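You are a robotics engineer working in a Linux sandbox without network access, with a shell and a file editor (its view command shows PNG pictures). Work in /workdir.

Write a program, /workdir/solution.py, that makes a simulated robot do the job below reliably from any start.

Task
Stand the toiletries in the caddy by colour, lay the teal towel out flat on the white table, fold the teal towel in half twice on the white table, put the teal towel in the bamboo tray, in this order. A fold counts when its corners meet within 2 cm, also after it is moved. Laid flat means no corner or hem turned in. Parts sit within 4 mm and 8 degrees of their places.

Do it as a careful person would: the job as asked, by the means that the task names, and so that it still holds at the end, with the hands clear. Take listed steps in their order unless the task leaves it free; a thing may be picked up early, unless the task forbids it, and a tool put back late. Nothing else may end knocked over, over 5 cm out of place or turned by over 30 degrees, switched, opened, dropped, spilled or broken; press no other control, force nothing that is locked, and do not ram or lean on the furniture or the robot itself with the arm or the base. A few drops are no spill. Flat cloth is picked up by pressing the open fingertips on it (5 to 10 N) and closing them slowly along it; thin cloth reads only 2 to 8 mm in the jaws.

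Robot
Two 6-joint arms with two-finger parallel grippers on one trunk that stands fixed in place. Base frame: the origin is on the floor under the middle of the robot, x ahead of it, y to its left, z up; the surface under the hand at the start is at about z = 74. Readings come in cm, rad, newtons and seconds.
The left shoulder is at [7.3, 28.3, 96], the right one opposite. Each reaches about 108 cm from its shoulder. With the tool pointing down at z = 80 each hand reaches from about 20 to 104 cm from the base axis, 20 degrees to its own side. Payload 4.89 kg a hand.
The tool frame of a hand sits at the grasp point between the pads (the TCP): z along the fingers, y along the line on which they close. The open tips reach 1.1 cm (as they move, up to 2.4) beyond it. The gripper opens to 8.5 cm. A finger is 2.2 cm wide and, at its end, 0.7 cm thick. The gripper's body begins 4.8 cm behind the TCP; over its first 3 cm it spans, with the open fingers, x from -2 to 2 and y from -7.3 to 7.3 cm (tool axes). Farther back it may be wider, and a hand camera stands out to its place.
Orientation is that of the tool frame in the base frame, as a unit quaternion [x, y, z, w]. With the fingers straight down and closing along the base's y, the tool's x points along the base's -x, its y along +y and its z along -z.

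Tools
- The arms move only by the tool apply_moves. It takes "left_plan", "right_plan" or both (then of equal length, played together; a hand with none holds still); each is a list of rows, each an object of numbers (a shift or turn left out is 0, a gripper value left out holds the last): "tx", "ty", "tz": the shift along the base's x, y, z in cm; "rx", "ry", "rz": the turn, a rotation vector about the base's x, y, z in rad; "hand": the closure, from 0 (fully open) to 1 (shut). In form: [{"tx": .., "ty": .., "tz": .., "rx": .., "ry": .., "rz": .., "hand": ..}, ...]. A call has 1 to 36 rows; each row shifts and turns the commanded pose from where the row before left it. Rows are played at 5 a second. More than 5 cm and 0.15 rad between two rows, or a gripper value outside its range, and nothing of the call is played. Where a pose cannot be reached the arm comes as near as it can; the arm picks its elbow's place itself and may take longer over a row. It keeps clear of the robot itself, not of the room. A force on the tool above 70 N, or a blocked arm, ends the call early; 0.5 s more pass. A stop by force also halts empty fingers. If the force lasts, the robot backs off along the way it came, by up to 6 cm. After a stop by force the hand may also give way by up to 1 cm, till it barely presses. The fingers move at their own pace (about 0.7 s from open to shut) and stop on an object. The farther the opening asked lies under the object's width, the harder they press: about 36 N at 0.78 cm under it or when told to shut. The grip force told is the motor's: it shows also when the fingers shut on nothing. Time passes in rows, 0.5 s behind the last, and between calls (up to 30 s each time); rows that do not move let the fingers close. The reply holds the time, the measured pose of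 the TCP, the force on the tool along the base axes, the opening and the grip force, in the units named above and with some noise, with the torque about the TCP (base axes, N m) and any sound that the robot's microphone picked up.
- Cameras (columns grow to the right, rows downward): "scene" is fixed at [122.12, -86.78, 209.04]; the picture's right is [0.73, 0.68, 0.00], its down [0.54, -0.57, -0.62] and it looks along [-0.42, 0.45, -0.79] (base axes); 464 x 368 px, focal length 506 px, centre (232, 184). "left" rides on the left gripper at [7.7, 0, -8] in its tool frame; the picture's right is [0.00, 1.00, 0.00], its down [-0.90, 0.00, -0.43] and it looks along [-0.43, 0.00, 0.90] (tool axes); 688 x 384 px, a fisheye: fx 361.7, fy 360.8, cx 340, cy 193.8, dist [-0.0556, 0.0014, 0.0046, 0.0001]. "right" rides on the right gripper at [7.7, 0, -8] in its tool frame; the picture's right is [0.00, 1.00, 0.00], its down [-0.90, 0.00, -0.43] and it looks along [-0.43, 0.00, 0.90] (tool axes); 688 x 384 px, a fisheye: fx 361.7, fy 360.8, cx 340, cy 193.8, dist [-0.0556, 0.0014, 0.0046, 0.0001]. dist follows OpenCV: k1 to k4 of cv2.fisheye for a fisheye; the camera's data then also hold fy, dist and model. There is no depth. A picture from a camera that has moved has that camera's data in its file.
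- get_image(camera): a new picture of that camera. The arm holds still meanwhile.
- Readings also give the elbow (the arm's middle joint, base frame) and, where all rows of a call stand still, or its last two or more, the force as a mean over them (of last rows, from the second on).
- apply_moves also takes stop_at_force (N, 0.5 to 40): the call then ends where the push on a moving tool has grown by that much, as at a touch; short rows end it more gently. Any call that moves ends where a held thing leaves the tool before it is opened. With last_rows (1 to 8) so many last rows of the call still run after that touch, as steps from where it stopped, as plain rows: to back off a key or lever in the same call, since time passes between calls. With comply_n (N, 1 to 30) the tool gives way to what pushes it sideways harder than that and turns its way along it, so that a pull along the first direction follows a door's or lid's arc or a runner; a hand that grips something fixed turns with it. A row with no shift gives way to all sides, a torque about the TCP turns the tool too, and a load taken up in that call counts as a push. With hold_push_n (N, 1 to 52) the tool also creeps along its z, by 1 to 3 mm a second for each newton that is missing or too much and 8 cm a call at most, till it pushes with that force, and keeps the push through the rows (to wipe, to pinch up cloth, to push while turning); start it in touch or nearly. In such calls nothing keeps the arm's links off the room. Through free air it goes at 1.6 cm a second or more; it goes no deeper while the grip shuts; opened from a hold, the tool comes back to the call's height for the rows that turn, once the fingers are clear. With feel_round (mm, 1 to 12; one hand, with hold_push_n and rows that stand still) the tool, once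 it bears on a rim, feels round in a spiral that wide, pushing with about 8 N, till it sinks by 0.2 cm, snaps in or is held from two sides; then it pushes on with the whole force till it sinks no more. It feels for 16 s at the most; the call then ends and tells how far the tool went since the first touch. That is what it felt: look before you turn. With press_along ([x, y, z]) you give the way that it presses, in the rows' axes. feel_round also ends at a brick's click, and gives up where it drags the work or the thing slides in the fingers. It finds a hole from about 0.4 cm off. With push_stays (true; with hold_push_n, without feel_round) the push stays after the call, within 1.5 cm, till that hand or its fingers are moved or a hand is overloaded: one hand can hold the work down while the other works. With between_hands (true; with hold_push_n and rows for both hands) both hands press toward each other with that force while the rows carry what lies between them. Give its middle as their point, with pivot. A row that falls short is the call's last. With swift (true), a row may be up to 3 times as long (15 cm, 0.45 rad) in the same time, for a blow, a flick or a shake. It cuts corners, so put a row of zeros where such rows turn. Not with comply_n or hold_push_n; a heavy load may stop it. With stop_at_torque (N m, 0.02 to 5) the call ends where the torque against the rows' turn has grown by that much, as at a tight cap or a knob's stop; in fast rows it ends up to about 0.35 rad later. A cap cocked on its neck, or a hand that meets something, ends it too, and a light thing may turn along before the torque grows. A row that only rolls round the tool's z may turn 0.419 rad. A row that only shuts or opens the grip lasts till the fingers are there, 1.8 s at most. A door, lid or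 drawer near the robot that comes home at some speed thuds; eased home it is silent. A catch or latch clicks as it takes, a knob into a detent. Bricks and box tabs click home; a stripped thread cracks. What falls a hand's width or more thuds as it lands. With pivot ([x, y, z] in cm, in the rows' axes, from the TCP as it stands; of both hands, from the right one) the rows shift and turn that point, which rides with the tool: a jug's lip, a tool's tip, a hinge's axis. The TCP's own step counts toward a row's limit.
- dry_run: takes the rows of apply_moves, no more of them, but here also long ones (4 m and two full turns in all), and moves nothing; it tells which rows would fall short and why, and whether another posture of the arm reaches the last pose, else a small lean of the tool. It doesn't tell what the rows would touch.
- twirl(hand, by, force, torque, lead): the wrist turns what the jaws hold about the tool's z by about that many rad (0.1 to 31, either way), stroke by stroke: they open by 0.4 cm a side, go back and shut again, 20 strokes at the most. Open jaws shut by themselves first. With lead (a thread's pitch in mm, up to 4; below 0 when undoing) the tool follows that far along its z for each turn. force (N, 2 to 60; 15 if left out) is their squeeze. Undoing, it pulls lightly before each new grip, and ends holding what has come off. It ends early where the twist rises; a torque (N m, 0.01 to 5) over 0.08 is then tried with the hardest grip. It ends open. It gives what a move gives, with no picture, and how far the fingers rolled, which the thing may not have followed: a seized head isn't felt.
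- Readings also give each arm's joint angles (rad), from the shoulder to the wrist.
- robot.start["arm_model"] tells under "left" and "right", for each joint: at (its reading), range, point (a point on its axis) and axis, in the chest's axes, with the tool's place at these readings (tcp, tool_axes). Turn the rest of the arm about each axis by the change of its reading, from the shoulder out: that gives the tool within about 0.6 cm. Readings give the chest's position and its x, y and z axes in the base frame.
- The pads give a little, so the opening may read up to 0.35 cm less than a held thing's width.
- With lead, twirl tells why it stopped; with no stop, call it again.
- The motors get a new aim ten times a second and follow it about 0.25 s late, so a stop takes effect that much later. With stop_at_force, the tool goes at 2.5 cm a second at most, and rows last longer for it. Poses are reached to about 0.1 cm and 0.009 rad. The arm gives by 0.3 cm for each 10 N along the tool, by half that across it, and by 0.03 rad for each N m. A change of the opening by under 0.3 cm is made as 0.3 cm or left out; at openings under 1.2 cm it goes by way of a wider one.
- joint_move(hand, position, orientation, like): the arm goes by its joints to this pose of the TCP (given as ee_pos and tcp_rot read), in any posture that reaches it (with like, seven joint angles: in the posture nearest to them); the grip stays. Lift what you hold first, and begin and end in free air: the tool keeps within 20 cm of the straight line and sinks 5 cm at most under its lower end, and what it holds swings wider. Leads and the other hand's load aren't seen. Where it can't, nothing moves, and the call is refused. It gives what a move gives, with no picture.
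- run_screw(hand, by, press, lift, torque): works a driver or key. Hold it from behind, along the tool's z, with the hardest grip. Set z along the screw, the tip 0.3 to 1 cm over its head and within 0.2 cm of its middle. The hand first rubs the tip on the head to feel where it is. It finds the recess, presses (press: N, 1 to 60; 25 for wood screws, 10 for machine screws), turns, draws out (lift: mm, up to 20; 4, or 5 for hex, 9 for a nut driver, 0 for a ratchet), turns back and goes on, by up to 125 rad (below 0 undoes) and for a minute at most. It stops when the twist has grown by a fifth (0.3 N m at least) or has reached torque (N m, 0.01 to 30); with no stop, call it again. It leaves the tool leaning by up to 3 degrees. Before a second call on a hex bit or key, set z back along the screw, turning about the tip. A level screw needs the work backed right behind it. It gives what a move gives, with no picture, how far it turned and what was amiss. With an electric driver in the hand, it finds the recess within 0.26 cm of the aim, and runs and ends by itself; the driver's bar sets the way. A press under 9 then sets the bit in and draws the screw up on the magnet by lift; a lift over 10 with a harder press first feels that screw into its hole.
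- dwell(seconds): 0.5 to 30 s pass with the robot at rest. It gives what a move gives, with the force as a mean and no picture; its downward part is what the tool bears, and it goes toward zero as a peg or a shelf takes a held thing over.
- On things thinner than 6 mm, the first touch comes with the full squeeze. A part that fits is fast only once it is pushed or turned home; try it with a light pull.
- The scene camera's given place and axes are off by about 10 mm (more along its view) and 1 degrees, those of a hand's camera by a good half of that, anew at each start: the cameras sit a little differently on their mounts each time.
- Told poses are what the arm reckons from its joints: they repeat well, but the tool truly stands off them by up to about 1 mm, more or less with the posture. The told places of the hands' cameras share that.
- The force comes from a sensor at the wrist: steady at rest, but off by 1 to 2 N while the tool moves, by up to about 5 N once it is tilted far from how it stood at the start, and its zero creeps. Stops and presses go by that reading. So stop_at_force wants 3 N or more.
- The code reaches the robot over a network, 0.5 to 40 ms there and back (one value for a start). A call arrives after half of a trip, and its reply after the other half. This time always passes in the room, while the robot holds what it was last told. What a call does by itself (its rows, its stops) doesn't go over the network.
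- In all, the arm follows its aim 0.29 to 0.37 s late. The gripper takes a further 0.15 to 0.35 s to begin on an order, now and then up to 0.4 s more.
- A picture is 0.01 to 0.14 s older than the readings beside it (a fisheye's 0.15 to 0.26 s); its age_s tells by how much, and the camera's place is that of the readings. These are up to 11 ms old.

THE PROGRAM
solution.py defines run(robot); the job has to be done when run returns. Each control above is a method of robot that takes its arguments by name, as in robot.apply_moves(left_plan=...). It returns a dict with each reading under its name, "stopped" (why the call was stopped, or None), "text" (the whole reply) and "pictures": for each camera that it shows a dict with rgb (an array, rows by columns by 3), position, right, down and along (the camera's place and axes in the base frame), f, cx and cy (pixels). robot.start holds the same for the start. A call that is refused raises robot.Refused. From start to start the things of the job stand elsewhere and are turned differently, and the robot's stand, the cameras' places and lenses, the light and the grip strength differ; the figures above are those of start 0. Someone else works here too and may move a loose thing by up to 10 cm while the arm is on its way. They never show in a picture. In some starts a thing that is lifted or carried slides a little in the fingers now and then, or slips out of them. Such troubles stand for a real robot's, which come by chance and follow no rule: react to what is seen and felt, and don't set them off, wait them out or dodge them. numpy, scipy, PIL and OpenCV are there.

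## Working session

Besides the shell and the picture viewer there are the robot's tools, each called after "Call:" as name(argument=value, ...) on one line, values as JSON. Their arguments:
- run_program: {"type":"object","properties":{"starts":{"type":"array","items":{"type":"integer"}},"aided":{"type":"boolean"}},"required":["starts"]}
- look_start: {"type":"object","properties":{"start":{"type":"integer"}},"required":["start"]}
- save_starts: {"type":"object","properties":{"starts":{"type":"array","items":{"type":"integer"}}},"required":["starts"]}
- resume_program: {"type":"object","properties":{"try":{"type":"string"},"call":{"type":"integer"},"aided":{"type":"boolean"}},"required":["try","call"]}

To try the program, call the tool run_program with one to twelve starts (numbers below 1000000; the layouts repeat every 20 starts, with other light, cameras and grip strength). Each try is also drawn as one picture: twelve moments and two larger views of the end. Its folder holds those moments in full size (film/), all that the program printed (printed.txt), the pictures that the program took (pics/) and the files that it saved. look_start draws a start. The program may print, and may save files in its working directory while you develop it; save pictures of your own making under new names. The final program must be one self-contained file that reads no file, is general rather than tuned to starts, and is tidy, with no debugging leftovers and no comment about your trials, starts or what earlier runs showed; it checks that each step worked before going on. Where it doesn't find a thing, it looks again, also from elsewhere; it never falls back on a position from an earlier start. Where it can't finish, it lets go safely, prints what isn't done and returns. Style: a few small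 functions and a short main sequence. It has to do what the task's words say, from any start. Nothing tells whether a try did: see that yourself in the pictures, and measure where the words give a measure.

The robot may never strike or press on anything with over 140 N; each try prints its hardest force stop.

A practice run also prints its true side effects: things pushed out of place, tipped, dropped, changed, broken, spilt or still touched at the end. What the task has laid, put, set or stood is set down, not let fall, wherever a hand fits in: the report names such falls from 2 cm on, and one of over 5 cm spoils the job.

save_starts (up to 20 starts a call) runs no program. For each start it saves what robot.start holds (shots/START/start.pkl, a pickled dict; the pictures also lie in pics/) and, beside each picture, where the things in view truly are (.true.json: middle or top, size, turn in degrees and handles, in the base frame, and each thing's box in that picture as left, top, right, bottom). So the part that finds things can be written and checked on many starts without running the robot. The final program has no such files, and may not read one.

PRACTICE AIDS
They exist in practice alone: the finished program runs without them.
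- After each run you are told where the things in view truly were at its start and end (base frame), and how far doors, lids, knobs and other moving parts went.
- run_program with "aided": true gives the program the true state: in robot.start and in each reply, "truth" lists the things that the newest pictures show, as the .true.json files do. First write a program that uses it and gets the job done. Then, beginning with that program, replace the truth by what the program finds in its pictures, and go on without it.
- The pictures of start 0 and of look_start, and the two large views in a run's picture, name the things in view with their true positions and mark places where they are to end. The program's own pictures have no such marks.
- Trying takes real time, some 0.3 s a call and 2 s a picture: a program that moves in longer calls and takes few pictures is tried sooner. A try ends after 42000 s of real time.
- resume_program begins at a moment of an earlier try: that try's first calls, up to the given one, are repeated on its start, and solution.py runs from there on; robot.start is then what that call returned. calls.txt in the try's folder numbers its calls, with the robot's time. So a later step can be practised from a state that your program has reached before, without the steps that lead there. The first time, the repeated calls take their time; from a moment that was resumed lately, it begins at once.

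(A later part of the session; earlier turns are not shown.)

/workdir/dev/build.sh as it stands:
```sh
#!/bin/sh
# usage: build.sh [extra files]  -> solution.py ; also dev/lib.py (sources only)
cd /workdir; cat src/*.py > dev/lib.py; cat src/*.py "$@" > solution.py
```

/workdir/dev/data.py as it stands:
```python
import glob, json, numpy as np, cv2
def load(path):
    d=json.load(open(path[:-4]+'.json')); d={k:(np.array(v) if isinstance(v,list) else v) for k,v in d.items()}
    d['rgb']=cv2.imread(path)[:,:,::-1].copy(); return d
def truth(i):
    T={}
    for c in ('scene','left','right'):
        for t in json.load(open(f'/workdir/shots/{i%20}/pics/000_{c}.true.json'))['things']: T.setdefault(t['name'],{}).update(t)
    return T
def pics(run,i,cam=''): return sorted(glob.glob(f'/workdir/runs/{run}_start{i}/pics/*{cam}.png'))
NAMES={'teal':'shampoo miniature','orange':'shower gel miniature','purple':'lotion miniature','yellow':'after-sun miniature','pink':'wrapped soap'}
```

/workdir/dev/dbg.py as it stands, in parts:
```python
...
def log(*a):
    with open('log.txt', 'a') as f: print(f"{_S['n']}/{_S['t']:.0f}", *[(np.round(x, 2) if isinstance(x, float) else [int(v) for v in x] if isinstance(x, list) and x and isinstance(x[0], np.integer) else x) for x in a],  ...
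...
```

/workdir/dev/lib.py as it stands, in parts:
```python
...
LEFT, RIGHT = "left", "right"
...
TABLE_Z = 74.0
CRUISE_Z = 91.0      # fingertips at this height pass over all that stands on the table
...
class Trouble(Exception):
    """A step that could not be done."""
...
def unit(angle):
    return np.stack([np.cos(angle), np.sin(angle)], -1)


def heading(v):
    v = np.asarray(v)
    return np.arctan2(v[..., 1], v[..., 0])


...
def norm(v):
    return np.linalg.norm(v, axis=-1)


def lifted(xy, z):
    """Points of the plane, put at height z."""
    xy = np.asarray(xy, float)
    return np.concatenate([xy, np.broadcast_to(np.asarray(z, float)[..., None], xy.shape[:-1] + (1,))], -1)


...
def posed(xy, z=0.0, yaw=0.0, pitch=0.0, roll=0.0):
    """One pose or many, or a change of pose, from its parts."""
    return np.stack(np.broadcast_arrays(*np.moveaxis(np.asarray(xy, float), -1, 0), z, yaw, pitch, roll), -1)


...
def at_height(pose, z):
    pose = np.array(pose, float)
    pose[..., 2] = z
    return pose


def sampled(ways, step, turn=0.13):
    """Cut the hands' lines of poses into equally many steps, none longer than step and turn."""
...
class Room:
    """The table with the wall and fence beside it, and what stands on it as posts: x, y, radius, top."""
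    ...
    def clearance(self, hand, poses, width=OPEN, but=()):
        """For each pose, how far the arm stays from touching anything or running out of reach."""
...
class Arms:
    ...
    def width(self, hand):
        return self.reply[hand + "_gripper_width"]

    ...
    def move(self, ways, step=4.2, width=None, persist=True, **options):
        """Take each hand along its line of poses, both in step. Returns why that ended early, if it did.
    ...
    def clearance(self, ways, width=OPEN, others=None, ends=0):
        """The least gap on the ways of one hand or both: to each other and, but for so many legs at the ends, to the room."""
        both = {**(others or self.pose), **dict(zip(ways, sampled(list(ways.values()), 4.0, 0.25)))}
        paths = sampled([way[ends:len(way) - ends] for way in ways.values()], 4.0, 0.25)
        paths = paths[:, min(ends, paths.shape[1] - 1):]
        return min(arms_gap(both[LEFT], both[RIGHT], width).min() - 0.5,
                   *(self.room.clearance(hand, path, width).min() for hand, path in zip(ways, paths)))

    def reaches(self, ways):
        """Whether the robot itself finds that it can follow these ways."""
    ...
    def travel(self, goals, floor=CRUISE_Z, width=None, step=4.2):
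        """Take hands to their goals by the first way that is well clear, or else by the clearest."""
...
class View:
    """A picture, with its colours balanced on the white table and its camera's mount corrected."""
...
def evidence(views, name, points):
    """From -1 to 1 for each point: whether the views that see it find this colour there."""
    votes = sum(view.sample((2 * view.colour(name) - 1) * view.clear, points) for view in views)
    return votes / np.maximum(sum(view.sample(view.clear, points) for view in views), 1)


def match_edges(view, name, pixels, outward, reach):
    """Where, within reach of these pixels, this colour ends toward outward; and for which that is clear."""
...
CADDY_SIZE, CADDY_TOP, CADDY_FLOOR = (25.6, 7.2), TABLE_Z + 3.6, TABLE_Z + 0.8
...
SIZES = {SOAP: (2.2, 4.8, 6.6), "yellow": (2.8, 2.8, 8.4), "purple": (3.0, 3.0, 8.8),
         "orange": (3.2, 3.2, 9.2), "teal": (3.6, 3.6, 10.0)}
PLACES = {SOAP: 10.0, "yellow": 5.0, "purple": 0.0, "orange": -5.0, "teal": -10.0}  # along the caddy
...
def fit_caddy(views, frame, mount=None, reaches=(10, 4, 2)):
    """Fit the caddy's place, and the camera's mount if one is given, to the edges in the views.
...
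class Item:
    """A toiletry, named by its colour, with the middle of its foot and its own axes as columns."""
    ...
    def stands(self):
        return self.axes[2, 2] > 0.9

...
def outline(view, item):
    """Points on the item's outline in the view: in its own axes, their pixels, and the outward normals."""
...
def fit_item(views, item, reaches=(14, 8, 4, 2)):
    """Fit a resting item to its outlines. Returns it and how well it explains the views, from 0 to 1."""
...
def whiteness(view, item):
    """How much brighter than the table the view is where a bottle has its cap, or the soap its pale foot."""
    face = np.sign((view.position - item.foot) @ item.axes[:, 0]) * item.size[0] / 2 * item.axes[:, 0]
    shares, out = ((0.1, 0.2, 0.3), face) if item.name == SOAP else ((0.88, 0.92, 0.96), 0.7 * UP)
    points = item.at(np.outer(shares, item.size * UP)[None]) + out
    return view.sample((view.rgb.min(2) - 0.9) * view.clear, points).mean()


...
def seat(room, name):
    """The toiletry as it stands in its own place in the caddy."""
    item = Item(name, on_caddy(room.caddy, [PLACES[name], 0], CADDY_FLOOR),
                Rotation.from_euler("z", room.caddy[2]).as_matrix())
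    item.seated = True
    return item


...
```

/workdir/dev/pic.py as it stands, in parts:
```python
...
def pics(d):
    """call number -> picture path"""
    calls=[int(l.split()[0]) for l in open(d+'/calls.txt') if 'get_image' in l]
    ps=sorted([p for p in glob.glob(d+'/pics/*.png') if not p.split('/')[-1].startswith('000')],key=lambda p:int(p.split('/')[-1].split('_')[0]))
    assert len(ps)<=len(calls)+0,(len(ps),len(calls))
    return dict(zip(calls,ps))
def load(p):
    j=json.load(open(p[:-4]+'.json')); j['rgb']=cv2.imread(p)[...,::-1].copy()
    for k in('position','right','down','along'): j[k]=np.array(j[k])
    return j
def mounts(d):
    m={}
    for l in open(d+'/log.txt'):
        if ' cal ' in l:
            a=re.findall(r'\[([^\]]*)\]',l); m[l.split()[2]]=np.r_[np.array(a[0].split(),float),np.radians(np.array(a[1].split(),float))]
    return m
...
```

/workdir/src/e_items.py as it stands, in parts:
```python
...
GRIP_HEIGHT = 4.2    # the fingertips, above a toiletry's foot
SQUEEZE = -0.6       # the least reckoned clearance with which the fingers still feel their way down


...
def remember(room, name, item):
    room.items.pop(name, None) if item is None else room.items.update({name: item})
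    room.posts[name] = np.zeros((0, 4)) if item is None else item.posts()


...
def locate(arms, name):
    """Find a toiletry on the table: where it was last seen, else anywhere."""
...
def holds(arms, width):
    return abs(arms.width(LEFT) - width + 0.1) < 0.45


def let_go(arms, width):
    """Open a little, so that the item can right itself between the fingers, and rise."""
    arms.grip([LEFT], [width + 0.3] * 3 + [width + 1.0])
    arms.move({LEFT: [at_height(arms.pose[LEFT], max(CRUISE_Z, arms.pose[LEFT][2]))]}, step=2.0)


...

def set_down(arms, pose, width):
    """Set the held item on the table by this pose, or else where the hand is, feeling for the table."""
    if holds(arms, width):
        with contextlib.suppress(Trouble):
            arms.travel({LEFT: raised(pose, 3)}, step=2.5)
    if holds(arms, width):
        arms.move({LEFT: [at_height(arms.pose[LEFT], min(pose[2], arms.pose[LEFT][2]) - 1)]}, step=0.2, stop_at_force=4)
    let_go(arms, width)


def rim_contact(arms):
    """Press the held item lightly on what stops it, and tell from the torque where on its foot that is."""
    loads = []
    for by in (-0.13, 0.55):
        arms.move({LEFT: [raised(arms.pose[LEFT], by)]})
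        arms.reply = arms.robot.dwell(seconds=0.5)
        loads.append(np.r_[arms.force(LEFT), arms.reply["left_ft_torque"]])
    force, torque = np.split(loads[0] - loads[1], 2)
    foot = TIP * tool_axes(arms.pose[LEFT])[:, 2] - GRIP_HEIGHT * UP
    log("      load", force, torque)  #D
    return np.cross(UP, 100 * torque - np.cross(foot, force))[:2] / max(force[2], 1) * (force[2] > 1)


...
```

```bash
cd /workdir && cat src/h_fold.py src/i_main.py; echo ------; cat dev/dbg.py dev/main_drop.py
```

```text
# ---------------------------------------------------------------- folding the towel

# How deep an edge is held, how far from its ends, with what gap and roll; how far beyond the other edge each hand
# aims it and how far aside, for the layers shift as they bend; how high it is let go, and with what opening.
Fold = collections.namedtuple("Fold", "depth inset gap roll beyond aside height opening")
FIRST_FOLD = Fold(depth=3.8, inset=2.0, gap=0.8, roll=0.05, beyond=(0.9, 0.5), aside=0.8, height=1.1, opening=3.0)
SECOND_FOLD = Fold(depth=4.7, inset=5.0, gap=1.1, roll=0.25, beyond=(1.8,), aside=0.0, height=1.5, opening=3.6)
DRAG_DEPTH = 3.0
Q = {}  #D


def halved(corners, toward):
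    """The corners of a box once it is folded in half this way."""
    a, b, c, d = facing(corners, toward)
    return np.array([a, b, (b + c) / 2, (a + d) / 2])


def plan_fold(arms, corners, fold, toward, other):
    """Ways for the hands that lay an edge over on the opposite one, which lies toward, or None; and their last roll.

    Each begins over the edge and goes on where the hand has shut. The other fold is made toward other.
    """
    a, b, c, d = facing(corners, toward + np.pi)
    along, over = unit(heading(b - a)), unit(heading(c + d - a - b))
    shares = np.array([0, 0, 0.03, 0.25, 0.45, 0.55, 0.75, 0.9, 1])
    ends = sorted(([a, d] + fold.inset * along, [b, c] - fold.inset * along), key=lambda end: -end[0] @ unit(other))
    lines = [(first + fold.depth * over, last + fold.aside * unit(other) - (fold.depth - beyond) * over)
             for (first, last), beyond in zip(ends, fold.beyond)]
    arch = 0.85 * np.minimum(shares, 1 - shares) * norm(lines[0][0] - lines[0][1]) + [11, 0, 1.5, 1.5, 0, 0, 0, 0, 0]
    landing = np.outer(np.arange(len(shares)) == 0, -(fold.depth + 1) / 2 * over)
    for roll in (0.8, 0.65, 0.5):
        rolls = np.r_[0, np.interp(shares[1:], [0, 0.5, 1], [-fold.roll, 0.1, roll])]
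        grips = [variants(p + np.outer(shares, q - p) + landing, LOW + fold.height * shares + arch,
                          heading(over) + np.pi / 2, rolls) for p, q in lines]
        for ways in assign(arms, grips, PINCH)[:1]:
            return ways, roll
    return None, 0


def curves(start, angle, end, last_angle):
    """Smooth lines from a place and direction to another, as rows of x, y and direction; short and gentle ones first."""
    t, found = np.linspace(0, 1, 25)[:, None], []
    for lead, trail in itertools.product((5, 12, 22, 35), repeat=2):
        points = np.array([start, start + lead * unit(angle), end - trail * unit(last_angle), end])[:, None]
        for _ in range(2):
            points = (1 - t) * points[:-1] + t * points[1:]
        found.append(lifted((1 - t) * points[0] + t * points[1], np.unwrap(heading(points[1] - points[0]))))
    steps = np.diff(found, axis=1)
    return np.array(found)[np.argsort((norm(steps[..., :2]) + 150 * steps[..., 2] ** 2 / norm(steps[..., :2])).sum(1))]


def plan_drag(arms, corners, ahead):
    """The right hand's way that draws the folded towel, by its end that lies ahead, into the tray; or None.

    It begins over that end. The towel trails the hand round to the tray's far end and over its rim.
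    """
    room, (a, b, c, d) = arms.room, facing(corners, ahead)
    ahead, length, inward = heading(a + b - c - d), norm(a + b - c - d) / 2, wrap(room.tray[2], np.pi) + np.pi
    trail, rim = 0.7 * length - DRAG_DEPTH, room.tray[:2] - TRAY_SIZE[0] / 2 * unit(inward)
    onward = np.array([1, 0.5 * length + 10, 0.5 * length + 19])
    for curve in curves(0.15 * (a + b) + 0.35 * (c + d), ahead, rim - (3 + 0.7 * length) * unit(inward), inward):
        xy = curve[:, :2] + trail * unit(curve[:, 2])
        edges = np.array([p + side * norm(a - b) / 2 * unit(curve[:, 2] + np.pi / 2) for p in (curve[:, :2], xy) for side in (1, -1)])
        xy = np.vstack([xy[0] + (DRAG_DEPTH + 1) / 2 * unit(ahead), xy[0], xy, xy[-1] + np.outer(onward, unit(inward))])
        heights = TABLE_Z + np.r_[12, 0.9, [3] * len(curve), 5.5, 5.5, 2.2]
        ways = variants(xy, heights, ahead + np.pi / 2, np.r_[0, [SCOOP_ROLL] * (len(xy) - 3), 0.1, -0.15])
        ways[..., 3] += np.pad(curve[:, 2] - curve[0, 2], (2, 3), "edge")
        if room.free_gap(edges).min() > 0 and np.abs(np.diff(curve[:, 2])).max() < 0.8:
            for choice in assign(arms, [ways[np.abs(ways[:, 0, 4]) < 0.2]], PINCH, [RIGHT])[:1]:
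                return choice
    return None


def plan_folds(arms, corners):
    """The directions of the two folds, across the short side first, that leave the hands the most room; or None."""
    long, best = heading(np.diff(corners, axis=0)[sides(corners)[:2].argmax()]), (0, None)
    for first, second in itertools.product((long + np.pi / 2, long - np.pi / 2), (long, long + np.pi)):
        half = halved(corners, first)
        ease = plan_fold(arms, corners, FIRST_FOLD, first, second)[1] * plan_fold(arms, half, SECOND_FOLD, second, first)[1]
        if ease > best[0] and (ways := plan_drag(arms, halved(half, second), second + np.pi)):
            ease -= 0.02 * np.abs(np.diff(ways[RIGHT][:, 3])).sum()
            best = max(best, (ease, (first, second)), key=lambda plan: plan[0])
    return best[1]


def take_edge(arms, cloth, plan, depth, gap):
    """Scoop the towel up where the ways from plan(corners) begin, looking again if it was moved. Returns the ways."""
    for _ in range(3):
        ways = plan(cloth.box())
        if ways and scoop(arms, cloth, {hand: way[1] for hand, way in ways.items()}, depth, gap):
            DEBUG(arms, "pinched", list(ways), ways=[w[[0, 1, -1]].round(2) for w in ways.values()], who=list(ways))  #D
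            return ways
        cloth = see_towel(arms)
    raise Trouble("the hands cannot get at the towel's edge")


def fold_in_half(arms, cloth, fold, toward, other):
    """Lay one half of the towel over on the other."""
    TRACK(3 - len(fold.beyond), cloth.middle, toward, other, box=cloth.box())  #D
    ways = take_edge(arms, cloth, lambda corners: plan_fold(arms, corners, fold, toward, other)[0], fold.depth, fold.gap)
    arms.move({hand: way[2:] for hand, way in ways.items()}, step=1.6)
    DEBUG(arms, "down", list(ways))  #D
    release(arms, list(ways), fold.opening, 0.3 * UP)


def draw_to_tray(arms, cloth, ahead):
    """Draw the folded towel into the tray by its closed end, which lies ahead. Returns how far that turned it."""
    room = arms.room
    tray = find_tray(room, [arms.inspect(RIGHT, lifted(room.tray[:2], TABLE_Z), 42)])
    room.tray = room.tray if tray is None else tray
    TRACK(3, cloth.middle, 0, 0, tray=room.tray)  #D
    way = take_edge(arms, cloth, lambda corners: plan_drag(arms, corners, ahead), DRAG_DEPTH, 0)[RIGHT]
    TRACK(4, cloth.middle, way[-1, 3] - way[0, 3], 0)  #D
    if not arms.move({RIGHT: way[2:-3]}, step=2.0, persist=False):
        DEBUG(arms, "runin", [RIGHT], turn=np.abs(np.diff(way[:, 3])).sum())  #D
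        arms.move({RIGHT: way[-3:]}, step=1.5, persist=False)
    DEBUG(arms, "down", [RIGHT])  #D
    release(arms, [RIGHT], 3.4)
    return arms.pose[RIGHT][3] - way[0, 3]


# ---------------------------------------------------------------- checking the folds

def hem_ends(shade):
    """For each cell, how sharply the brightness falls from row to row, all along a line that ends there."""
    wide, narrow = (ndimage.gaussian_filter(shade, (blur, 3), (1, 0)) for blur in (8, 1.5))
    lines = (cv2.line(np.zeros((31, 101)), (50, 15), (0, row), 1) for row in range(3, 28, 2))
    fall = np.minimum(wide - narrow, 0.04)
    return np.max([cv2.filter2D(fall, -1, line / line.sum(), borderType=cv2.BORDER_CONSTANT) for line in lines], 0)


def layer_corners(view, corner, axes, z):
    """At this corner of the folded towel: the top layer's own corner, and those that stick out farthest."""
    cells = grid([-10, -10], [2, 2], 0.06)
    points = lifted(corner + cells @ axes, z)
    teal = cv2.morphologyEx(view.sample(view.colour("teal"), points), cv2.MORPH_CLOSE, np.ones((7, 7)))
    cloth = ndimage.binary_opening(teal > 0.5, np.ones((3, 3)))
    if cloth.mean() < 0.2:
        raise Trouble("the towel's corner is not to be seen")
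    shade = np.log(view.sample(view.value, points) + 0.05)
    shade = teal * shade + (1 - teal) * (np.median(shade[cloth]) - 0.6)
    ends = np.minimum(hem_ends(shade), hem_ends(shade.T).T) * ndimage.minimum_filter(view.sample(view.clear, points), 25)
    top = cells.reshape(-1, 2)[np.argmax((ends > 0.027) + ends - 0.01 * cells.sum(-1))]
    outermost = cells[cloth][np.argmax(cells[cloth] @ unit(np.array([0.35, 0.8, 1.2])).T, 0)]
    return corner + np.vstack([top, outermost]) @ axes


def see_corners(arms, cloth, toward, other):
    """Look from right above at the towel's corner that lies these two ways. Returns the layers' corners there."""
    corners = cloth.box()
    k = np.argmax(corners @ (unit(toward) + unit(other)))
    hand, idle = BOTH if corners[k, 1] > 3 else BOTH[::-1]
    z = 2 * cloth.z - arms.room.ground(cloth.middle) - 0.3
    arms.travel({idle: ASIDE[idle]})
    view = arms.inspect(hand, lifted(corners[k], z), 24, floor=TABLE_Z + 7)
    KEEP(arms, view, hand, cloth, k)  #D
    return layer_corners(view, corners[k], unit(heading(corners[k] - corners[[k - 1, k - 3]])), z)


def see_folded(arms, size):
    """The towel, if it now fills a box of this size."""
    cloth = see_towel(arms)
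    DONE(cloth)  #D
    log("   SIZE", sides(cloth.box()), round(cloth.area))  #D
    if np.abs(np.sort(sides(cloth.box())) - np.repeat(size, 2) - 0.6).max() > 1.8 or cloth.area < 0.9 * size.prod():
        raise Trouble("the towel does not lie neatly folded")
    return cloth


def check_meeting(corners, limit):
    log("   CHECK", norm(corners - corners[:, None]).max())  #D
    if norm(corners - corners[:, None]).max() > limit:
        raise Trouble("the towel's corners do not meet")


# ---------------------------------------------------------------- the job

MEETING_LIMITS = np.linspace(1.3, 2.0, 8)   # try by try, how far apart the corners that show may lie


def lay_flat(arms):
    """Spread the towel till it lies flat with room to fold it. Returns it and the directions of the two folds."""
    arms.room.posts.pop("towel", None)
    let_go_at = np.zeros((0, 2))
    for tries in range(20):
        cloth = see_towel(arms)
        corners, least = cloth.rectangle(), np.repeat(TOWEL, 2) - (1.0 if tries < 4 else 1.8)
        SEEN(cloth, tries)  #D
        if tries and corners is not None and (np.sort(sides(corners)) > least).all():
            if directions := plan_folds(arms, cloth.box()):
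                return cloth, directions
        let_go_at = spread(arms, cloth, let_go_at, tries)
    raise Trouble("the towel would not lie flat")


def fold_twice(arms, cloth, first, second, limit):
    """Fold the flat towel these two ways, and see that its corners meet within limit. Returns it."""
    fold_in_half(arms, cloth, FIRST_FOLD, first, second)
    cloth = see_folded(arms, TOWEL / [2, 1])
    for end in (second + np.pi, second):
        lower = see_corners(arms, cloth, first, end)
        check_meeting(lower, MEETING_LIMITS[-1] + 0.1)
    fold_in_half(arms, cloth, SECOND_FOLD, second, first)
    cloth = see_folded(arms, TOWEL / 2)
    lowest = lower - FIRST_FOLD.aside / 2 * unit(second)
    check_meeting(np.vstack([lowest, lower, see_corners(arms, cloth, first, second)]), limit + 0.4)
    return cloth


def put_in_tray(arms, cloth, first, second, limit):
    """Take the towel, folded these two ways, into the tray, and see that its corners still meet within limit."""
    for _ in range(3):
        first, second = draw_to_tray(arms, cloth, second + np.pi) + np.array([first, second])
        cloth = see_folded(arms, TOWEL / 2)
        if in_box(cloth.outline, arms.room.tray, TRAY_SIZE).all():
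            return check_meeting(see_corners(arms, cloth, first, second), limit)
    raise Trouble("the towel would not go into the tray")


def see_to_towel(arms, limit):
    """Lay the towel flat, fold it twice and put it in the tray."""
    cloth, directions = lay_flat(arms)
    cloth = fold_twice(arms, cloth, *directions, limit)
    put_in_tray(arms, cloth, *directions, limit)


def check_toiletries(arms):
    """Look whether each toiletry still stands in its place, and put back any that does not."""
    for name in SIZES:
        if not is_seated(arms, name):
            remember(arms.room, name, None)
    stand_toiletries(arms)


def free_hands(arms):
    """Set down whatever a hand still holds, and take both hands up and out of the way."""
    with contextlib.suppress(Trouble, arms.robot.Refused):
        arms.note(arms.robot.dwell(seconds=0.5), BOTH)
        for hand in BOTH:
            if arms.reply[hand + "_grip_force"] > 5:
                arms.move({hand: [at_height(arms.pose[hand], LOW)]}, step=0.4, stop_at_force=4)
                release(arms, [hand], 5.5)
        arms.travel(ASIDE)


def attempt(arms, what, step, tries=((), ())):
    """Do a step, with the arguments of one try after another, till it works. Returns whether it did, or says why not."""
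    for arguments in tries:
        try:
            step(arms, *arguments)
            return True
        except (Trouble, arms.robot.Refused) as trouble:
            log("TROUBLE", what, trouble)  #D
            reason = trouble
            free_hands(arms)
    print(f"Not done: {what}, as {reason}.")
    return False


def run(robot):
    arms = Arms(robot, Room())
    if attempt(arms, "the whole job", survey):
        stood = attempt(arms, "standing the toiletries in the caddy", stand_toiletries)
        attempt(arms, "folding the towel and putting it in the tray", see_to_towel, zip(MEETING_LIMITS))
        if stood:
            attempt(arms, "keeping the toiletries in the caddy", check_toiletries)
    free_hands(arms)
------


# ---- dev only
import time as _time, traceback as _tb
np.set_printoptions(precision=2, suppress=True, linewidth=220)
_NAMES = {'teal': 'shampoo miniature', 'orange': 'shower gel miniature', 'purple': 'lotion miniature', 'yellow': 'after-sun miniature', 'pink': 'wrapped soap'}
_S = {'T': {}, 't': 0, 'n': 0, 't0': _time.time(), 'pic': 0}
class _Spy:
    def __init__(s, r):
        s._r = r; s.start = r.start; s.Refused = r.Refused; s._note(r.start)
    def _note(s, rep):
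        if isinstance(rep, dict):
            _S['t'] = rep.get('time', _S['t'])
            for t in rep.get('truth') or []: _S['T'].setdefault(t['name'], {}).update(t)
    def __getattr__(s, k):
        f = getattr(s._r, k)
        def g(*a, **kw):
            rep = f(*a, **kw); _S['n'] += 1; s._note(rep)
            if k == 'apply_moves' and rep.get('stopped') and 'stop_at_force' not in kw: log('!! stopped', rep['stopped'])
            return rep
        return g
def log(*a):
    with open('log.txt', 'a') as f: print(f"{_S['n']}/{_S['t']:.0f}", *[(np.round(x, 2) if isinstance(x, float) else [int(v) for v in x] if isinstance(x, list) and x and isinstance(x[0], np.integer) else x) for x in a], file=f)
def caddy_error(c):
    t = _S['T'].get('caddy')
    return t and np.r_[c[:2] - t['centre'][:2], np.degrees(wrap(c[2] - np.radians(t['yaw'])))]
def item_error(it):
    t = _S['T'].get(_NAMES[it.name])
    return t and (str(np.round(it.middle() - t['centre'], 2)) + (f" tilt{t['tilt']}" if t['tilt'] else ''))
def truth_offset(name):
    t, c = _S['T'].get(_NAMES[name]), _S['T'].get('caddy')
    return t and c and (np.r_[turned(np.subtract(t['centre'][:2], c['centre'][:2]), -np.radians(c['yaw'])) - [PLACES[name], 0], t['foot_top_z'][0] - 74], t['tilt'], (t['yaw'] - c['yaw']) % 180 if name == 'pink' else '')
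def towel_truth():
    t = _S['T'].get('teal towel')
    return t and np.array(t['own_corners'])
_run = run
def run(robot):
    try: _run(_Spy(robot))
    except Exception: log(_tb.format_exc()); print('EXC', _tb.format_exc()[-300:])
    log('wall', round(_time.time() - _S['t0']))


_line_up = line_up
_DROP = {}
def line_up(arms, name, put, width):
    rng = _DROP.setdefault('rng', np.random.default_rng(int(arms.room.caddy[0] * 1000)))
    todo = _DROP.setdefault('todo', [SOAP, SOAP] + list(rng.permutation(list(SIZES)[1:])[:2]))
    if name in todo:
        todo.remove(name)
        a = at_height(arms.pose[LEFT], CRUISE_Z); b = at_height(put, CRUISE_Z)
        p = a + rng.uniform(0, 0.8) * (b - a)
        arms.travel({LEFT: p}, step=2.2)
        q = p + [0, 0, 0, 0, *rng.uniform(-0.3, 0.3, 2)]
        if arms.room.clearance(LEFT, q).min() > 1: arms.move({LEFT: [q]})
        arms.grip([LEFT], [width + 1.5] * 4)
        log("DROPPED", name, p)
        raise Trouble("dropped")
    return _line_up(arms, name, put, width)


def run(robot):
    arms = Arms(robot, Room())
    if attempt(arms, "the whole job", survey):
        attempt(arms, "standing the toiletries in the caddy", stand_toiletries)
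    free_hands(arms)
```

```bash
cd /workdir && cat dev/pic.py; cat dev/t_33.py | head -40; cat dev/caddies.py dev/head.py dev/track.py dev/main_items.py | head -150; grep -n "seated" runs/043_start97/log.txt | head -20
```

```text
import sys,glob,json,re,numpy as np,cv2
sys.path.insert(0,'/workdir/dev')
def pics(d):
    """call number -> picture path"""
    calls=[int(l.split()[0]) for l in open(d+'/calls.txt') if 'get_image' in l]
    ps=sorted([p for p in glob.glob(d+'/pics/*.png') if not p.split('/')[-1].startswith('000')],key=lambda p:int(p.split('/')[-1].split('_')[0]))
    assert len(ps)<=len(calls)+0,(len(ps),len(calls))
    return dict(zip(calls,ps))
def load(p):
    j=json.load(open(p[:-4]+'.json')); j['rgb']=cv2.imread(p)[...,::-1].copy()
    for k in('position','right','down','along'): j[k]=np.array(j[k])
    return j
def mounts(d):
    m={}
    for l in open(d+'/log.txt'):
        if ' cal ' in l:
            a=re.findall(r'\[([^\]]*)\]',l); m[l.split()[2]]=np.r_[np.array(a[0].split(),float),np.radians(np.array(a[1].split(),float))]
    return m
if __name__=='__main__':
    d='/workdir/runs/'+sys.argv[1]; P=pics(d); out=[]
    for a in sys.argv[2:]:
        k=min(P,key=lambda c:abs(c-int(a))); im=cv2.imread(P[k]); cv2.putText(im,str(k)+P[k].split('_')[-1][:1],(50,20),0,.6,(0,0,255),2); out.append(im)
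    while len(out)%2: out.append(out[0]*0)
    cv2.imwrite('/workdir/dev/m.png',np.vstack([np.hstack(out[i:i+2]) for i in range(0,len(out),2)]))
import sys,glob,re; sys.path.insert(0,'/workdir/dev')
import numpy as np
from data import truth,NAMES
n=0
for f in sorted(glob.glob('/workdir/runs/0[1-4]*/log.txt')):
    s=int(f.split('start')[1].split('/')[0]); T=truth(s); seen=[]; fell=False
    for l in open(f):
        if 'left the tool' in l or 'DROPPED' in l: fell=True
        m=re.match(r'(\d+)/\d+ (\w+) \[([^\]]*)\].* gap \S+ \[([^\]]*)\] \[([^\]]*)\]',l)
        if m and m[2] not in seen and NAMES[m[2]] in T:
            seen.append(m[2]); p=np.array(m[4].split(),float)[:2]; d=np.linalg.norm(p-T[NAMES[m[2]]]['centre'][:2])
            if d>0.7: print(f[14:26],m[1],m[2],len(seen),round(d,1),fell)
            if m[2]=='purple':
                d=np.linalg.norm(np.array(m[5].split(),float)[:2]-T['caddy']['centre'][:2])
                if d>0.7: print(f[14:26],'caddy',round(d,1))
    n+=bool(seen)
print(n)

_CADDIES = [[53.5, 26.5], [34.2, 19.7], [44.2, 20.3], [31.3, 33.1], [41.0, 23.0], [35.0, 43.9], [43.4, 41.5], [29.0, 18.0], [35.8, 46.2], [35.2, 35.1], [32.8, 34.5], [51.3, 38.1], [41.6, 44.9], [37.6, 19.9], [38.6, 25.8], [35.9, 23.6], [41.8, 47.5], [39.9, 25.9], [45.3, 37.3], [36.2, 18.3]]
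import json, pickle, gzip
def which():
    c = _S['T']['caddy']['centre']
    return int(np.argmin([norm(np.subtract(c[:2], p)) for p in _CADDIES]))
_X = {'on': False, 'u': 0.0, 'v': 1, 'order': [0, 1, 2, 3], 'id': '', 'par': {}}
def rec(tag, **more):
    t = _S['T']['teal towel']; C = towel_truth()[_X['order']]
    R = np.c_[turned(C[:, :2] - C[0, :2], -_X['u']) * [1, _X['v']], C[:, 2] - 74]
    log(tag, R.round(1).tolist(), t['lies_open'], t['top_z'], more or '')
    with open('rec.jsonl', 'a') as f: print(json.dumps(dict(id=_X['id'], call=_S['n'], tag=tag.strip(), R=R.round(2).tolist(), C=C.tolist(), u=float(_X['u']), open=t['lies_open'], top=t['top_z'], par=_X['par'], **more), default=lambda x: np.asarray(x).tolist()), file=f)
def keep(arms, view, hand, tag):
    with gzip.open(f"v_{_X['id']}_{tag}.pkz", 'wb') as f: pickle.dump(dict(pic=view.picture, mount=arms.mount[hand], C=towel_truth()[_X['order']], pose=dict(arms.pose), tray=arms.room.tray), f)
def DEBUG(arms, tag, hands, **more):
    if _X['on']:
        v = arms.look(hands[0], 0.5); rec(_X['on'] + tag.strip(), w=[arms.width(h) for h in hands], g=[arms.reply[h + '_grip_force'] for h in hands], pose=[arms.pose[h].round(2) for h in hands], **more); keep(arms, v, hands[0], _X['on'] + tag.strip())
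def box(cloth):
    r = cloth.rectangle()
    if r is None: r = cv2.boxPoints(cv2.minAreaRect(cloth.outline.astype(np.float32))).astype(float)
    return r
def frame_of(corners, length):
    k = min(range(2), key=lambda k: abs(sides(corners)[[k, k + 2]].mean() - length))
    a, b, c, d = np.roll(corners, -k, 0)
    return (a + d) / 2, (b + c) / 2, (a + b) / 2, (c + d) / 2
def run_in(room, across):
    way = room.tray[2] + np.pi / 2 * across
    return way + np.pi * (unit(way) @ (room.tray[:2] - (room.low + room.high) / 2) < 0)
def close_ups(arms, cloth, f):
    C = towel_truth()[_X['order']]; c = C[:2 if f == 1 else 4].mean(0); hand = LEFT if c[1] > 0 else RIGHT; yaw = heading(cloth.middle - c[:2])
    arms.travel({h: ASIDE[h] for h in BOTH if h != hand})
    for k, (turn, pitch, distance) in enumerate(((0, -0.4, 24), (0, 0.3, 22))[:1 if f == 1 else 2]):
        keep(arms, arms.inspect(hand, c, distance, wrap(yaw + turn), pitch, floor=80), hand, f'{f}close{k}')
def g1(a): return ' '.join(f'{v:.1f}' for v in np.ravel(a))
def TRACK(stage, centre, a, b, **more):
    if 'teal towel' not in _S['T']: return
    C = towel_truth()[:, :2] - centre
    if stage == 1:
        _X.update(order=sorted(range(4), key=lambda k: (C[k] @ unit(b) < 0, C[k] @ unit(a) < 0)), u=a, v=np.sign(np.sin(b - a)), on='1'); _X['o1'] = _X['order']; rec('1before', mid=centre, **more)
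    elif stage == 2:
        o = _X.get('o1') or sorted(range(4), key=lambda k: (C[k] @ unit(a) < 0, towel_truth()[k, 2]))
        _X.update(order=[o[0], o[1], o[3], o[2]], u=a, v=np.sign(np.sin(b - a)), on='2'); rec('2before', mid=centre, **more)
    elif stage == 3: _X['on'] = '3'; rec('3before', **more)
    else: _X['u'] += a
def views(arms, cloth, tag, which=(0, 1, 2), corners=slice(0, 4)):
    C = towel_truth()[_X['order']]; c = C[corners].mean(0); hand = LEFT if c[1] > 3 else RIGHT; yaw = heading(cloth.middle - c[:2])
    arms.travel({h: ASIDE[h] for h in BOTH if h != hand})
    for k, (p, yaw, pitch, distance) in enumerate(((c, 0, LOOK_DOWN, 24), (lifted(cloth.middle, 75), 0, LOOK_DOWN, 32), (c, wrap(yaw), -0.35, 22))):
        if k in which: keep(arms, arms.inspect(hand, p, distance, yaw, pitch, floor=80), hand, f'{tag}view{k}')
def KEEP(arms, view, hand, cloth, k):
    if 'teal towel' not in _S['T']: return
    with gzip.open(f"v_{_X['id']}_{_X['on']}c{_S['n']}.pkz", 'wb') as f: pickle.dump(dict(pic=view.picture, mount=arms.mount[hand], C=towel_truth()[_X['order']], pose=dict(arms.pose), tray=arms.room.tray, box=cloth.box(), k=k, z=cloth.z, outline=cloth.outline, u=_X['u'], v=_X['v'], hand=hand), f)
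def DONE(cloth):
    if 'teal towel' in _S['T']: rec(f"{_X['on']}done", area=round(cloth.area), box=cloth.box(), rect=cloth.rectangle() is not None, z=cloth.z, mid=_S['T']['teal towel'].get('centre'))
def SEEN(cloth, tries):
    r = cloth.rectangle(); _X['on'] = False
    log('SEEN', tries, _S['T'].get('teal towel', {}).get('lies_open'), None if r is None else sides(r))
    if r is not None and 'teal towel' in _S['T']: _X['order'] = [0, 1, 2, 3]; rec('0done', box=r, tries=tries)
def run(robot):
    arms = Arms(robot, Room())
    survey(arms)
    stand_toiletries(arms)
    arms.travel(LEFT, PARKED[LEFT]); arms.look('scene')
18:111/171    seated [ 0.6  1.   1.   1.   1.   1.   1.   1.   1.  -1.  -1.  -1.  -1.  -1.  -1.  -0.   0.9  1. ] [-0.05 -0.04  0.  ] (array([-0.05, -0.  ,  0.8 ]), 0, '')
37:182/280    seated [1. 1. 1. 1. 1. 1. 1. 1. 1. 1. 1. 1. 1. 1. 1. 1. 1. 1.] [-0.15  0.11  0.  ] (array([-0.02,  0.08,  0.8 ]), 0, '')
68:328/506    seated [ 0.8  1.   0.9 -0.5 -0.4 -0.5  0.2 -0.1 -0.5  0.6  0.3  0.3  0.6  0.9  1.   1.   0.8  1. ] [0. 0. 0.] (array([ 2.18, -6.89, -0.4 ]), 66, '')
70:332/508    seated [ 1.   1.   1.   0.7  0.4  0.3  0.  -0.1 -0.9  1.  -1.  -0.6 -0.   0.9  1.   1.   1.   1. ] [0. 0. 0.] (array([ 2.18, -6.89, -0.4 ]), 66, '')
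94:438/692    seated [1.  1.  1.  1.  1.  1.  1.  1.  1.  0.9 1.  1.  1.  1.  1.  1.  1.  1. ] [-0.12  0.04  0.  ] (array([-0.02,  0.1 ,  0.8 ]), 0, '')
111:492/782    seated [1. 1. 1. 1. 1. 1. 1. 1. 1. 1. 1. 1. 1. 1. 1. 1. 1. 1.] [0.01 0.06 0.  ] (array([-0.01,  0.02,  0.8 ]), 0, 0.0)
```

```bash
cd /workdir && python3 - <<'E'
import json,glob,numpy as np
for s in range(20):
    fs=sorted(glob.glob(f'shots/{s}/pics/*scene.true.json'))
    if not fs: continue
    T=json.load(open(fs[0]))
    T=T if isinstance(T,list) else T.get('things',T)
    out=[]
    for t in T:
        if 'towel' in t['name']: out.append(('towel',np.round(t.get('centre',0),0).tolist(), t.get('foot_top_z')))
        elif 'caddy' in t['name']: out.append(('caddy',np.round(t['centre'][:2],0).tolist(), round(t['yaw'])))
        elif 'mini' in t['name'] or 'soap' in t['name']: out.append(np.round(t['centre'][:2],0).astype(int).tolist())
    print(s,out)
E
```

```text
0 [('caddy', [54.0, 26.0], -87), [44, 26], [38, 17], [76, 38], [62, 34], [69, 44], ('towel', [53.0, -21.0, 76.0], None)]
1 [('caddy', [34.0, 20.0], -91), [64, 24], [54, 12], [48, 21], [63, 41], [54, 25], ('towel', [36.0, -13.0, 76.0], None)]
2 [('caddy', [44.0, 20.0], 98), [65, 16], [70, 41], [46, 40], [64, 31], [70, 24], ('towel', [48.0, -7.0, 76.0], None)]
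3 [('caddy', [31.0, 33.0], -94), [40, 31], [40, 21], [45, 41], [60, 24], [46, 34], ('towel', [36.0, -11.0, 76.0], None)]
4 [('caddy', [41.0, 23.0], -84), [51, 25], [70, 36], [52, 35], [60, 22], [52, 12], ('towel', [47.0, -19.0, 76.0], None)]
5 [('caddy', [35.0, 44.0], 94), [68, 22], [46, 42], [69, 33], [34, 22], [50, 28], ('towel', [42.0, 2.0, 76.0], None)]
6 [('caddy', [43.0, 42.0], -6), [72, 42], [57, 26], [36, 31], [76, 35], [63, 18], ('towel', [46.0, -9.0, 76.0], None)]
7 [('caddy', [29.0, 18.0], -79), [43, 16], [61, 15], [54, 33], [45, 48], [67, 39], ('towel', [43.0, -8.0, 76.0], None)]
8 [('caddy', [36.0, 46.0], 89), [56, 31], [68, 39], [56, 41], [56, 21], [63, 25], ('towel', [44.0, -6.0, 76.0], None)]
9 [('caddy', [35.0, 35.0], 106), [64, 27], [47, 28], [65, 4], [43, 18], [63, 34], ('towel', [46.0, -16.0, 76.0], None)]
10 [('caddy', [33.0, 34.0], -57), [49, 26], [61, 50], [60, 26], [46, 47], [52, 42], ('towel', [42.0, -12.0, 76.0], None)]
11 [('caddy', [51.0, 38.0], -1), [62, 16], [38, 21], [48, 49], [76, 21], [80, 28], ('towel', [49.0, -16.0, 76.0], None)]
12 [('caddy', [42.0, 45.0], -94), [57, 38], [69, 25], [43, 24], [74, 46], [71, 19], ('towel', [47.0, -4.0, 76.0], None)]
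13 [('caddy', [38.0, 20.0], 90), [71, 22], [54, 38], [54, 14], [28, 25], [63, 14], ('towel', [41.0, -13.0, 76.0], None)]
14 [('caddy', [39.0, 26.0], -98), [49, 46], [64, 19], [52, 23], [51, 29], [72, 40], ('towel', [46.0, -10.0, 76.0], None)]
15 [('caddy', [36.0, 24.0], 73), [43, 54], [63, 22], [54, 48], [64, 37], [49, 28], ('towel', [42.0, -7.0, 76.0], None)]
16 [('caddy', [42.0, 48.0], -91), [78, 40], [71, 54], [52, 30], [34, 46], [50, 45], ('towel', [50.0, 6.0, 76.0], None)]
17 [('caddy', [40.0, 26.0], 76), [62, 23], [51, 22], [58, 39], [36, 52], [70, 41], ('towel', [46.0, -7.0, 76.0], None)]
18 [('caddy', [45.0, 37.0], 89), [64, 44], [62, 27], [69, 8], [41, 17], [75, 24], ('towel', [49.0, -9.0, 76.0], None)]
19 [('caddy', [36.0, 18.0], 101), [67, 18], [33, 36], [38, 43], [70, 12], [48, 32], ('towel', [41.0, -14.0, 76.0], None)]
```

```bash
cd /workdir && sh dev/build.sh && cat > dev/t_34.py <<'E'
import sys,glob,re,json; sys.path.insert(0,'/workdir/dev')
from lib import *
import lib
from pic import pics,load,mounts
from data import truth
lib.log=lambda *a:None
from multiprocessing import Pool
def one(d):
    out=[]
    try: P=pics(d); M=mounts(d)
    except Exception as e: return out
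    s=int(d.split('start')[1]); c=truth(s)['caddy']; name=None
    room=Room(); room.caddy=np.r_[c['centre'][:2],np.radians(c['yaw'])]
    placed=set()
    for l in open(d+'/log.txt'):
        m=re.match(r'(\d+)/\d+ (pink|teal|orange|purple|yellow) ',l)
        if m: name=m[2]
        if ' seated ' in l:
            k=int(l.split('/')[0]); k=min(P,key=lambda c:abs(c-k))
            ok=' 0.8 ' in l.split('array')[-1] or ' 0.8]' in l.split('array')[-1]
            if ok: placed.add(name)
            v=View(load(P[k]),M['left']); room.caddy=fit_caddy([v],np.r_[c['centre'][:2],np.radians(c['yaw'])])[0]
            for n in SIZES:
                if n!=name and not (n not in placed and abs(PLACES[n]-PLACES[name])<6): continue
                item=seat(room,n); seen,score=fit_item([v],item,(4,2))
                facing = item.size[0] / 2 * unit(heading(v.position - item.foot))
                body = item.foot + np.linspace([[0, 0, 0.6], [*facing, 3.2]], [[0, 0, 3], [*facing, 0.68 * item.size[2]]], 9)
                pts,pix,outw=outline(v,seen); found,good=match_edges(v,n,pix,outw,2)
                up=pts[:,2]>3.0
                out.append((n,n in placed,d[-11:],k,int((evidence([v], n, body) > 0.3).sum()),round(float(norm(seen.foot-item.foot)),2),round(float(score),2),int(good.sum()),int((good&up).sum()),round(float(whiteness(v,item)),2)))
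    return out
if __name__=='__main__':
    ds=sorted(glob.glob('/workdir/runs/04[23]_start*'))
    R=sum(Pool(4).map(one,ds),[])
    for n in SIZES:
        for t in (True,False):
            r=[x for x in R if x[0]==n and x[1]==t]
            if r:
                A=np.array([x[4:] for x in r]); print(n,t,len(r),'min',A.min(0),'med',np.median(A,0),'max',A.max(0))
    for x in R:
        if x[0]=='orange' and (not x[1] and x[4]>=4 or x[1] and x[7]<25): print(x)
E
python3 dev/t_34.py; nproc
```

```text
pink True 74 min [ 0.0e+00  1.0e-02  2.9e-01  3.2e+01  3.2e+01 -8.7e-01] med [18.     0.145  0.43  44.    41.    -0.63 ] max [18.    0.25  0.89 85.   85.   -0.18]
pink False 44 min [ 0.    0.    0.    0.    0.   -0.89] med [ 0.     0.     0.     0.     0.    -0.675] max [18.    0.17  0.39 40.   40.   -0.5 ]
yellow True 20 min [10.    0.04  0.18 17.   13.    0.18] med [12.     0.16   0.305 29.    20.     0.335] max [18.    0.31  0.44 43.   24.    0.47]
yellow False 129 min [ 0.    0.    0.    0.    0.   -0.88] med [ 0.    0.    0.    0.    0.   -0.58] max [0. 0. 0. 0. 0. 0.]
purple True 62 min [2.0e+00 1.0e-02 1.6e-01 1.6e+01 1.3e+01 1.8e-01] med [17.     0.075  0.305 31.    22.     0.3  ] max [18.    0.46  0.38 42.   27.    0.48]
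purple False 27 min [ 0.    0.    0.    0.    0.   -0.73] med [ 0.    0.    0.    0.    0.   -0.54] max [ 0.    0.    0.    0.    0.   -0.35]
orange True 30 min [ 2.    0.02 -0.12 19.    6.    0.18] med [12.5    0.165  0.045 37.    24.5    0.3  ] max [18.    0.55  0.28 44.   30.    0.45]
orange False 28 min [ 0.    0.   -0.19  0.    0.   -0.63] med [10.     0.    -0.075  0.     0.    -0.55 ] max [18.    0.75  0.    9.    9.    0.04]
teal True 118 min [ 0.  0. -0.  0.  0.  0.] med [14.     0.23   0.365 33.    28.     0.26 ] max [18.    0.56  0.71 67.   42.    0.53]
teal False 22 min [ 0.   0.   0.   0.   0.  -0.6] med [ 0.    0.    0.    0.    0.   -0.44] max [0.   0.   0.   0.   0.   0.12]
('orange', False, '042_start76', 158, 8, 0.0, -0.11, 0, 0, -0.56)
('orange', False, '042_start77', 161, 6, 0.0, -0.05, 0, 0, -0.33)
('orange', False, '042_start78', 158, 13, 0.0, -0.06, 0, 0, -0.5)
('orange', False, '042_start78', 209, 4, 0.42, 0.0, 8, 8, -0.6)
('orange', True, '042_start78', 887, 5, 0.33, -0.12, 19, 15, 0.28)
('orange', False, '042_start79', 157, 8, 0.0, -0.11, 0, 0, -0.43)
('orange', False, '042_start80', 134, 14, 0.0, -0.19, 0, 0, -0.58)
('orange', False, '042_start81', 246, 18, 0.0, -0.14, 0, 0, -0.5)
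('orange', False, '042_start82', 163, 7, 0.0, -0.08, 0, 0, -0.48)
('orange', False, '042_start83', 150, 13, 0.0, -0.06, 0, 0, -0.54)
('orange', False, '042_start84', 157, 18, 0.0, -0.07, 0, 0, -0.57)
('orange', False, '042_start85', 161, 7, 0.41, -0.01, 8, 0, -0.6)
('orange', False, '042_start86', 157, 18, 0.0, -0.02, 0, 0, -0.53)
('orange', False, '043_start88', 225, 18, 0.0, -0.01, 0, 0, -0.52)
('orange', False, '043_start88', 277, 14, 0.0, -0.01, 0, 0, -0.6)
('orange', False, '043_start92', 175, 10, 0.0, -0.1, 0, 0, 0.04)
('orange', False, '043_start92', 179, 13, 0.0, -0.01, 0, 0, -0.63)
('orange', False, '043_start93', 129, 13, 0.47, -0.12, 4, 4, -0.47)
('orange', False, '043_start97', 328, 10, 0.0, -0.07, 0, 0, -0.58)
('orange', False, '043_start97', 332, 12, 0.0, -0.05, 0, 0, -0.58)
('orange', False, '043_start97', 438, 13, 0.13, -0.09, 2, 2, -0.57)
('orange', False, '043_start98', 129, 9, 0.0, -0.02, 0, 0, -0.46)
('orange', True, '043_start98', 162, 2, 0.08, -0.04, 22, 11, 0.23)
('orange', False, '043_start99', 130, 10, 0.0, -0.09, 0, 0, -0.49)
('orange', False, '043_start99', 183, 10, 0.75, -0.16, 3, 3, -0.57)
2
```

```bash
cd /workdir && cp -r src dev/src_043 && python3 - <<'E'
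import re
p='src/e_items.py'; s=open(p).read()

s=s.replace('''SQUEEZE = -0.6       # the least reckoned clearance with which the fingers still feel their way down
''','''SKIM = 1.3           # how high over the table a toiletry is carried, so that it has not far to fall
SQUEEZE = -0.6       # the least reckoned clearance with which the fingers still feel their way down
''')

old=s[s.index('def set_down('):s.index('def rim_contact(')]
new='''def low_way(arms, item, poses, width):
    """The way through these poses that keeps the held item as low as it and the hand can pass."""
    room, way = arms.room, sampled([at_height(poses, 0)], 1.5)[0]
    posts = np.vstack([posts for name, posts in room.posts.items() if name != item.name])
    reach = norm(item.size[:2]) / 2 if item.stands() else item.size[2] - 2
    under = norm(way[:, None, :2] - posts[:, :2]) < posts[:, 2] + reach + 0.7
    way[:, 2] = np.where(under, np.maximum(posts[:, 3], CADDY_TOP) + SKIM, TABLE_Z).max(1) + SKIM + GRIP_HEIGHT
    tight = way[:, 2] < CRUISE_Z
    while tight.any():
        tight[tight] = (room.clearance(LEFT, way[tight], width, [item.name]) < 1) | (len(room.items) < len(SIZES))
        way[tight, 2] += 1.5
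        tight &= way[:, 2] < CRUISE_Z
    return way


def carry(arms, item, goal, width):
    """Take the held item to just over this pose, round what stands in the way rather than over it."""
    here, ways = arms.pose[LEFT], []
    steps = posed(np.r_[[[0, 0]], 8 * unit(arms.room.caddy[2] + np.arange(4) * np.pi / 2)])
    for out, back in itertools.product(steps, repeat=2):
        way = low_way(arms, item, [here, here + out, goal + back, goal], width)
        ways.append(at_height(way, ndimage.maximum_filter1d(way[:, 2], 3)))
    for way in sorted(ways, key=lambda way: (way[:, 2] - TABLE_Z - GRIP_HEIGHT).sum())[:5]:
        if arms.clearance({LEFT: way}, width, but=[item.name]) > 0.5 and arms.reaches({LEFT: way}):
            arms.move({LEFT: way}, step=1.6, persist=False)
            break
    else:
        log("   high")  #D
        arms.travel({LEFT: at_height(goal, CRUISE_Z)}, step=2.2)
    log("   carried", (way[:, 2] - TABLE_Z - GRIP_HEIGHT).round().astype(int), arms.width(LEFT), arms.pose[LEFT])  #D
    if arms.reply["stopped"] or not holds(arms, width):
        raise Trouble(f"the {item.name} toiletry has slipped")


def set_down(arms, item, pose, width):
    """Set the held item on the table by this pose, or else where the hand is, feeling for the table."""
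    if holds(arms, width):
        with contextlib.suppress(Trouble):
            carry(arms, item, pose, width)
    if holds(arms, width):
        arms.move({LEFT: [at_height(arms.pose[LEFT], min(pose[2], arms.pose[LEFT][2]) - 1)]}, step=0.2, stop_at_force=4)
    let_go(arms, width)
    remember(arms.room, item.name, Item(item.name, lifted(arms.pose[LEFT][:2], TABLE_Z), np.eye(3)))
    locate(arms, item.name)


'''
s=s.replace(old,new)
open(p,'w').write(s)
E
grep -h "left the tool" runs/04[0-2]*/log.txt | head -5; grep -h -B1 -A3 "left the tool" runs/042_start7[6-9]/log.txt | cut -c1-200 | head -40; grep -h "left the tool" -r runs/042_start7*/calls.txt | head
```

```text
206/321 !! stopped stopped in row 5 (left hand): the held thing left the tool; the commanded pose is now the measured one
353/589 !! stopped stopped in row 9 (left hand): the held thing left the tool; the commanded pose is now the measured one
871/1466 !! stopped stopped in row 13 (left hand): the held thing left the tool; the commanded pose is now the measured one
355/603 !! stopped stopped in row 12 (right hand): the held thing left the tool; the commanded pose is now the measured one
206/308 !! stopped stopped in row 16 (left hand): the held thing left the tool; the commanded pose is now the measured one
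       [80.31, 13.14, 76.  , -0.  , -0.15, -0.8 ]])], 'who': ['right', 'left']}
848/1534 !! stopped stopped in row 7 (right hand): the held thing left the tool; the commanded pose is now the measured one
851/1540 1down [[0.0, 0.0, 0.4], [-26.6, -7.7, 0.3], [1.0, -41.5, 0.7], [-2.6, -40.4, 2.2]] 0.7 77.4 {'w': [0.55, 0.49], 'g': [0.0, 10.9], 'pose': [array([42.88, 14.58, 75.98, -0.  , -0.  , -0.8 ]), a
860/1553    cloth 2 771 0.8
860/1553 1done [[0.0, 0.0, 0.4], [-26.6, -7.7, 0.3], [1.0, -41.5, 0.7], [-1.3, -40.2, 2.9]] 0.7 77.5 {'area': 779, 'box': array([[ 82.81,  17.04],
--
       [ 72.09,   3.04,  76.  ,  -0.03,  -0.15,  -0.65]])], 'who': ['right', 'left']}
324/553 !! stopped stopped in row 10 (right hand): the held thing left the tool; the commanded pose is now the measured one
327/557 1down [[0.0, 0.0, 0.3], [-10.4, -1.0, 0.9], [0.2, -41.4, 0.7], [-3.1, -39.9, 2.1]] 0.57 77.5 {'w': [0.55, 0.48], 'g': [0.0, 21.1], 'pose': [array([34.25,  3.47, 76.01, -0.03, -0.15, -0.65]), a
336/569    cloth 2 650 0.84
336/569 1done [[0.0, 0.0, 0.3], [-10.4, -0.9, 0.9], [0.2, -41.4, 0.7], [-0.2, -39.3, 1.8]] 0.58 77.0 {'area': 654, 'box': array([[ 74.69,   6.4 ],
--
       [ 72.85, -17.86,  76.  ,  -0.53,  -0.15,   0.8 ]])], 'who': ['left', 'right']}
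459/775 !! stopped stopped in row 11 (left hand): the held thing left the tool; the commanded pose is now the measured one
462/779 1down [[0.0, -0.0, 0.4], [-9.7, -1.5, 1.6], [0.2, -41.5, 0.3], [-1.5, -40.2, 3.2]] 0.62 77.5 {'w': [0.55, 0.44], 'g': [0.0, 1.4], 'pose': [array([39.98,  0.35, 76.  , -0.53, -0.01,  0.8 ]), ar
471/791    cloth 2 697 0.91
471/791 1done [[0.0, -0.0, 0.4], [-9.8, -1.5, 1.6], [0.2, -41.5, 0.3], [-1.5, -38.9, 0.9]] 0.64 77.2 {'area': 705, 'box': array([[ 47.66,  14.82],
--
172/272    grip 3.09 3.2
174/275 !! stopped stopped in row 11 (left hand): the held thing left the tool; the commanded pose is now the measured one
184/288    both 0.52 True [0.02 0.04 0.  ]
184/288 teal [0.02 0.04 0.  ] gap 1.6 [63.82 43.84 78.2  -0.79  0.2   0.  ] [45.09 27.28 79.   -0.79  0.2   0.  ] 3.6
188/292    over 0.41 [ 0.06 -0.03  0.  ]
```

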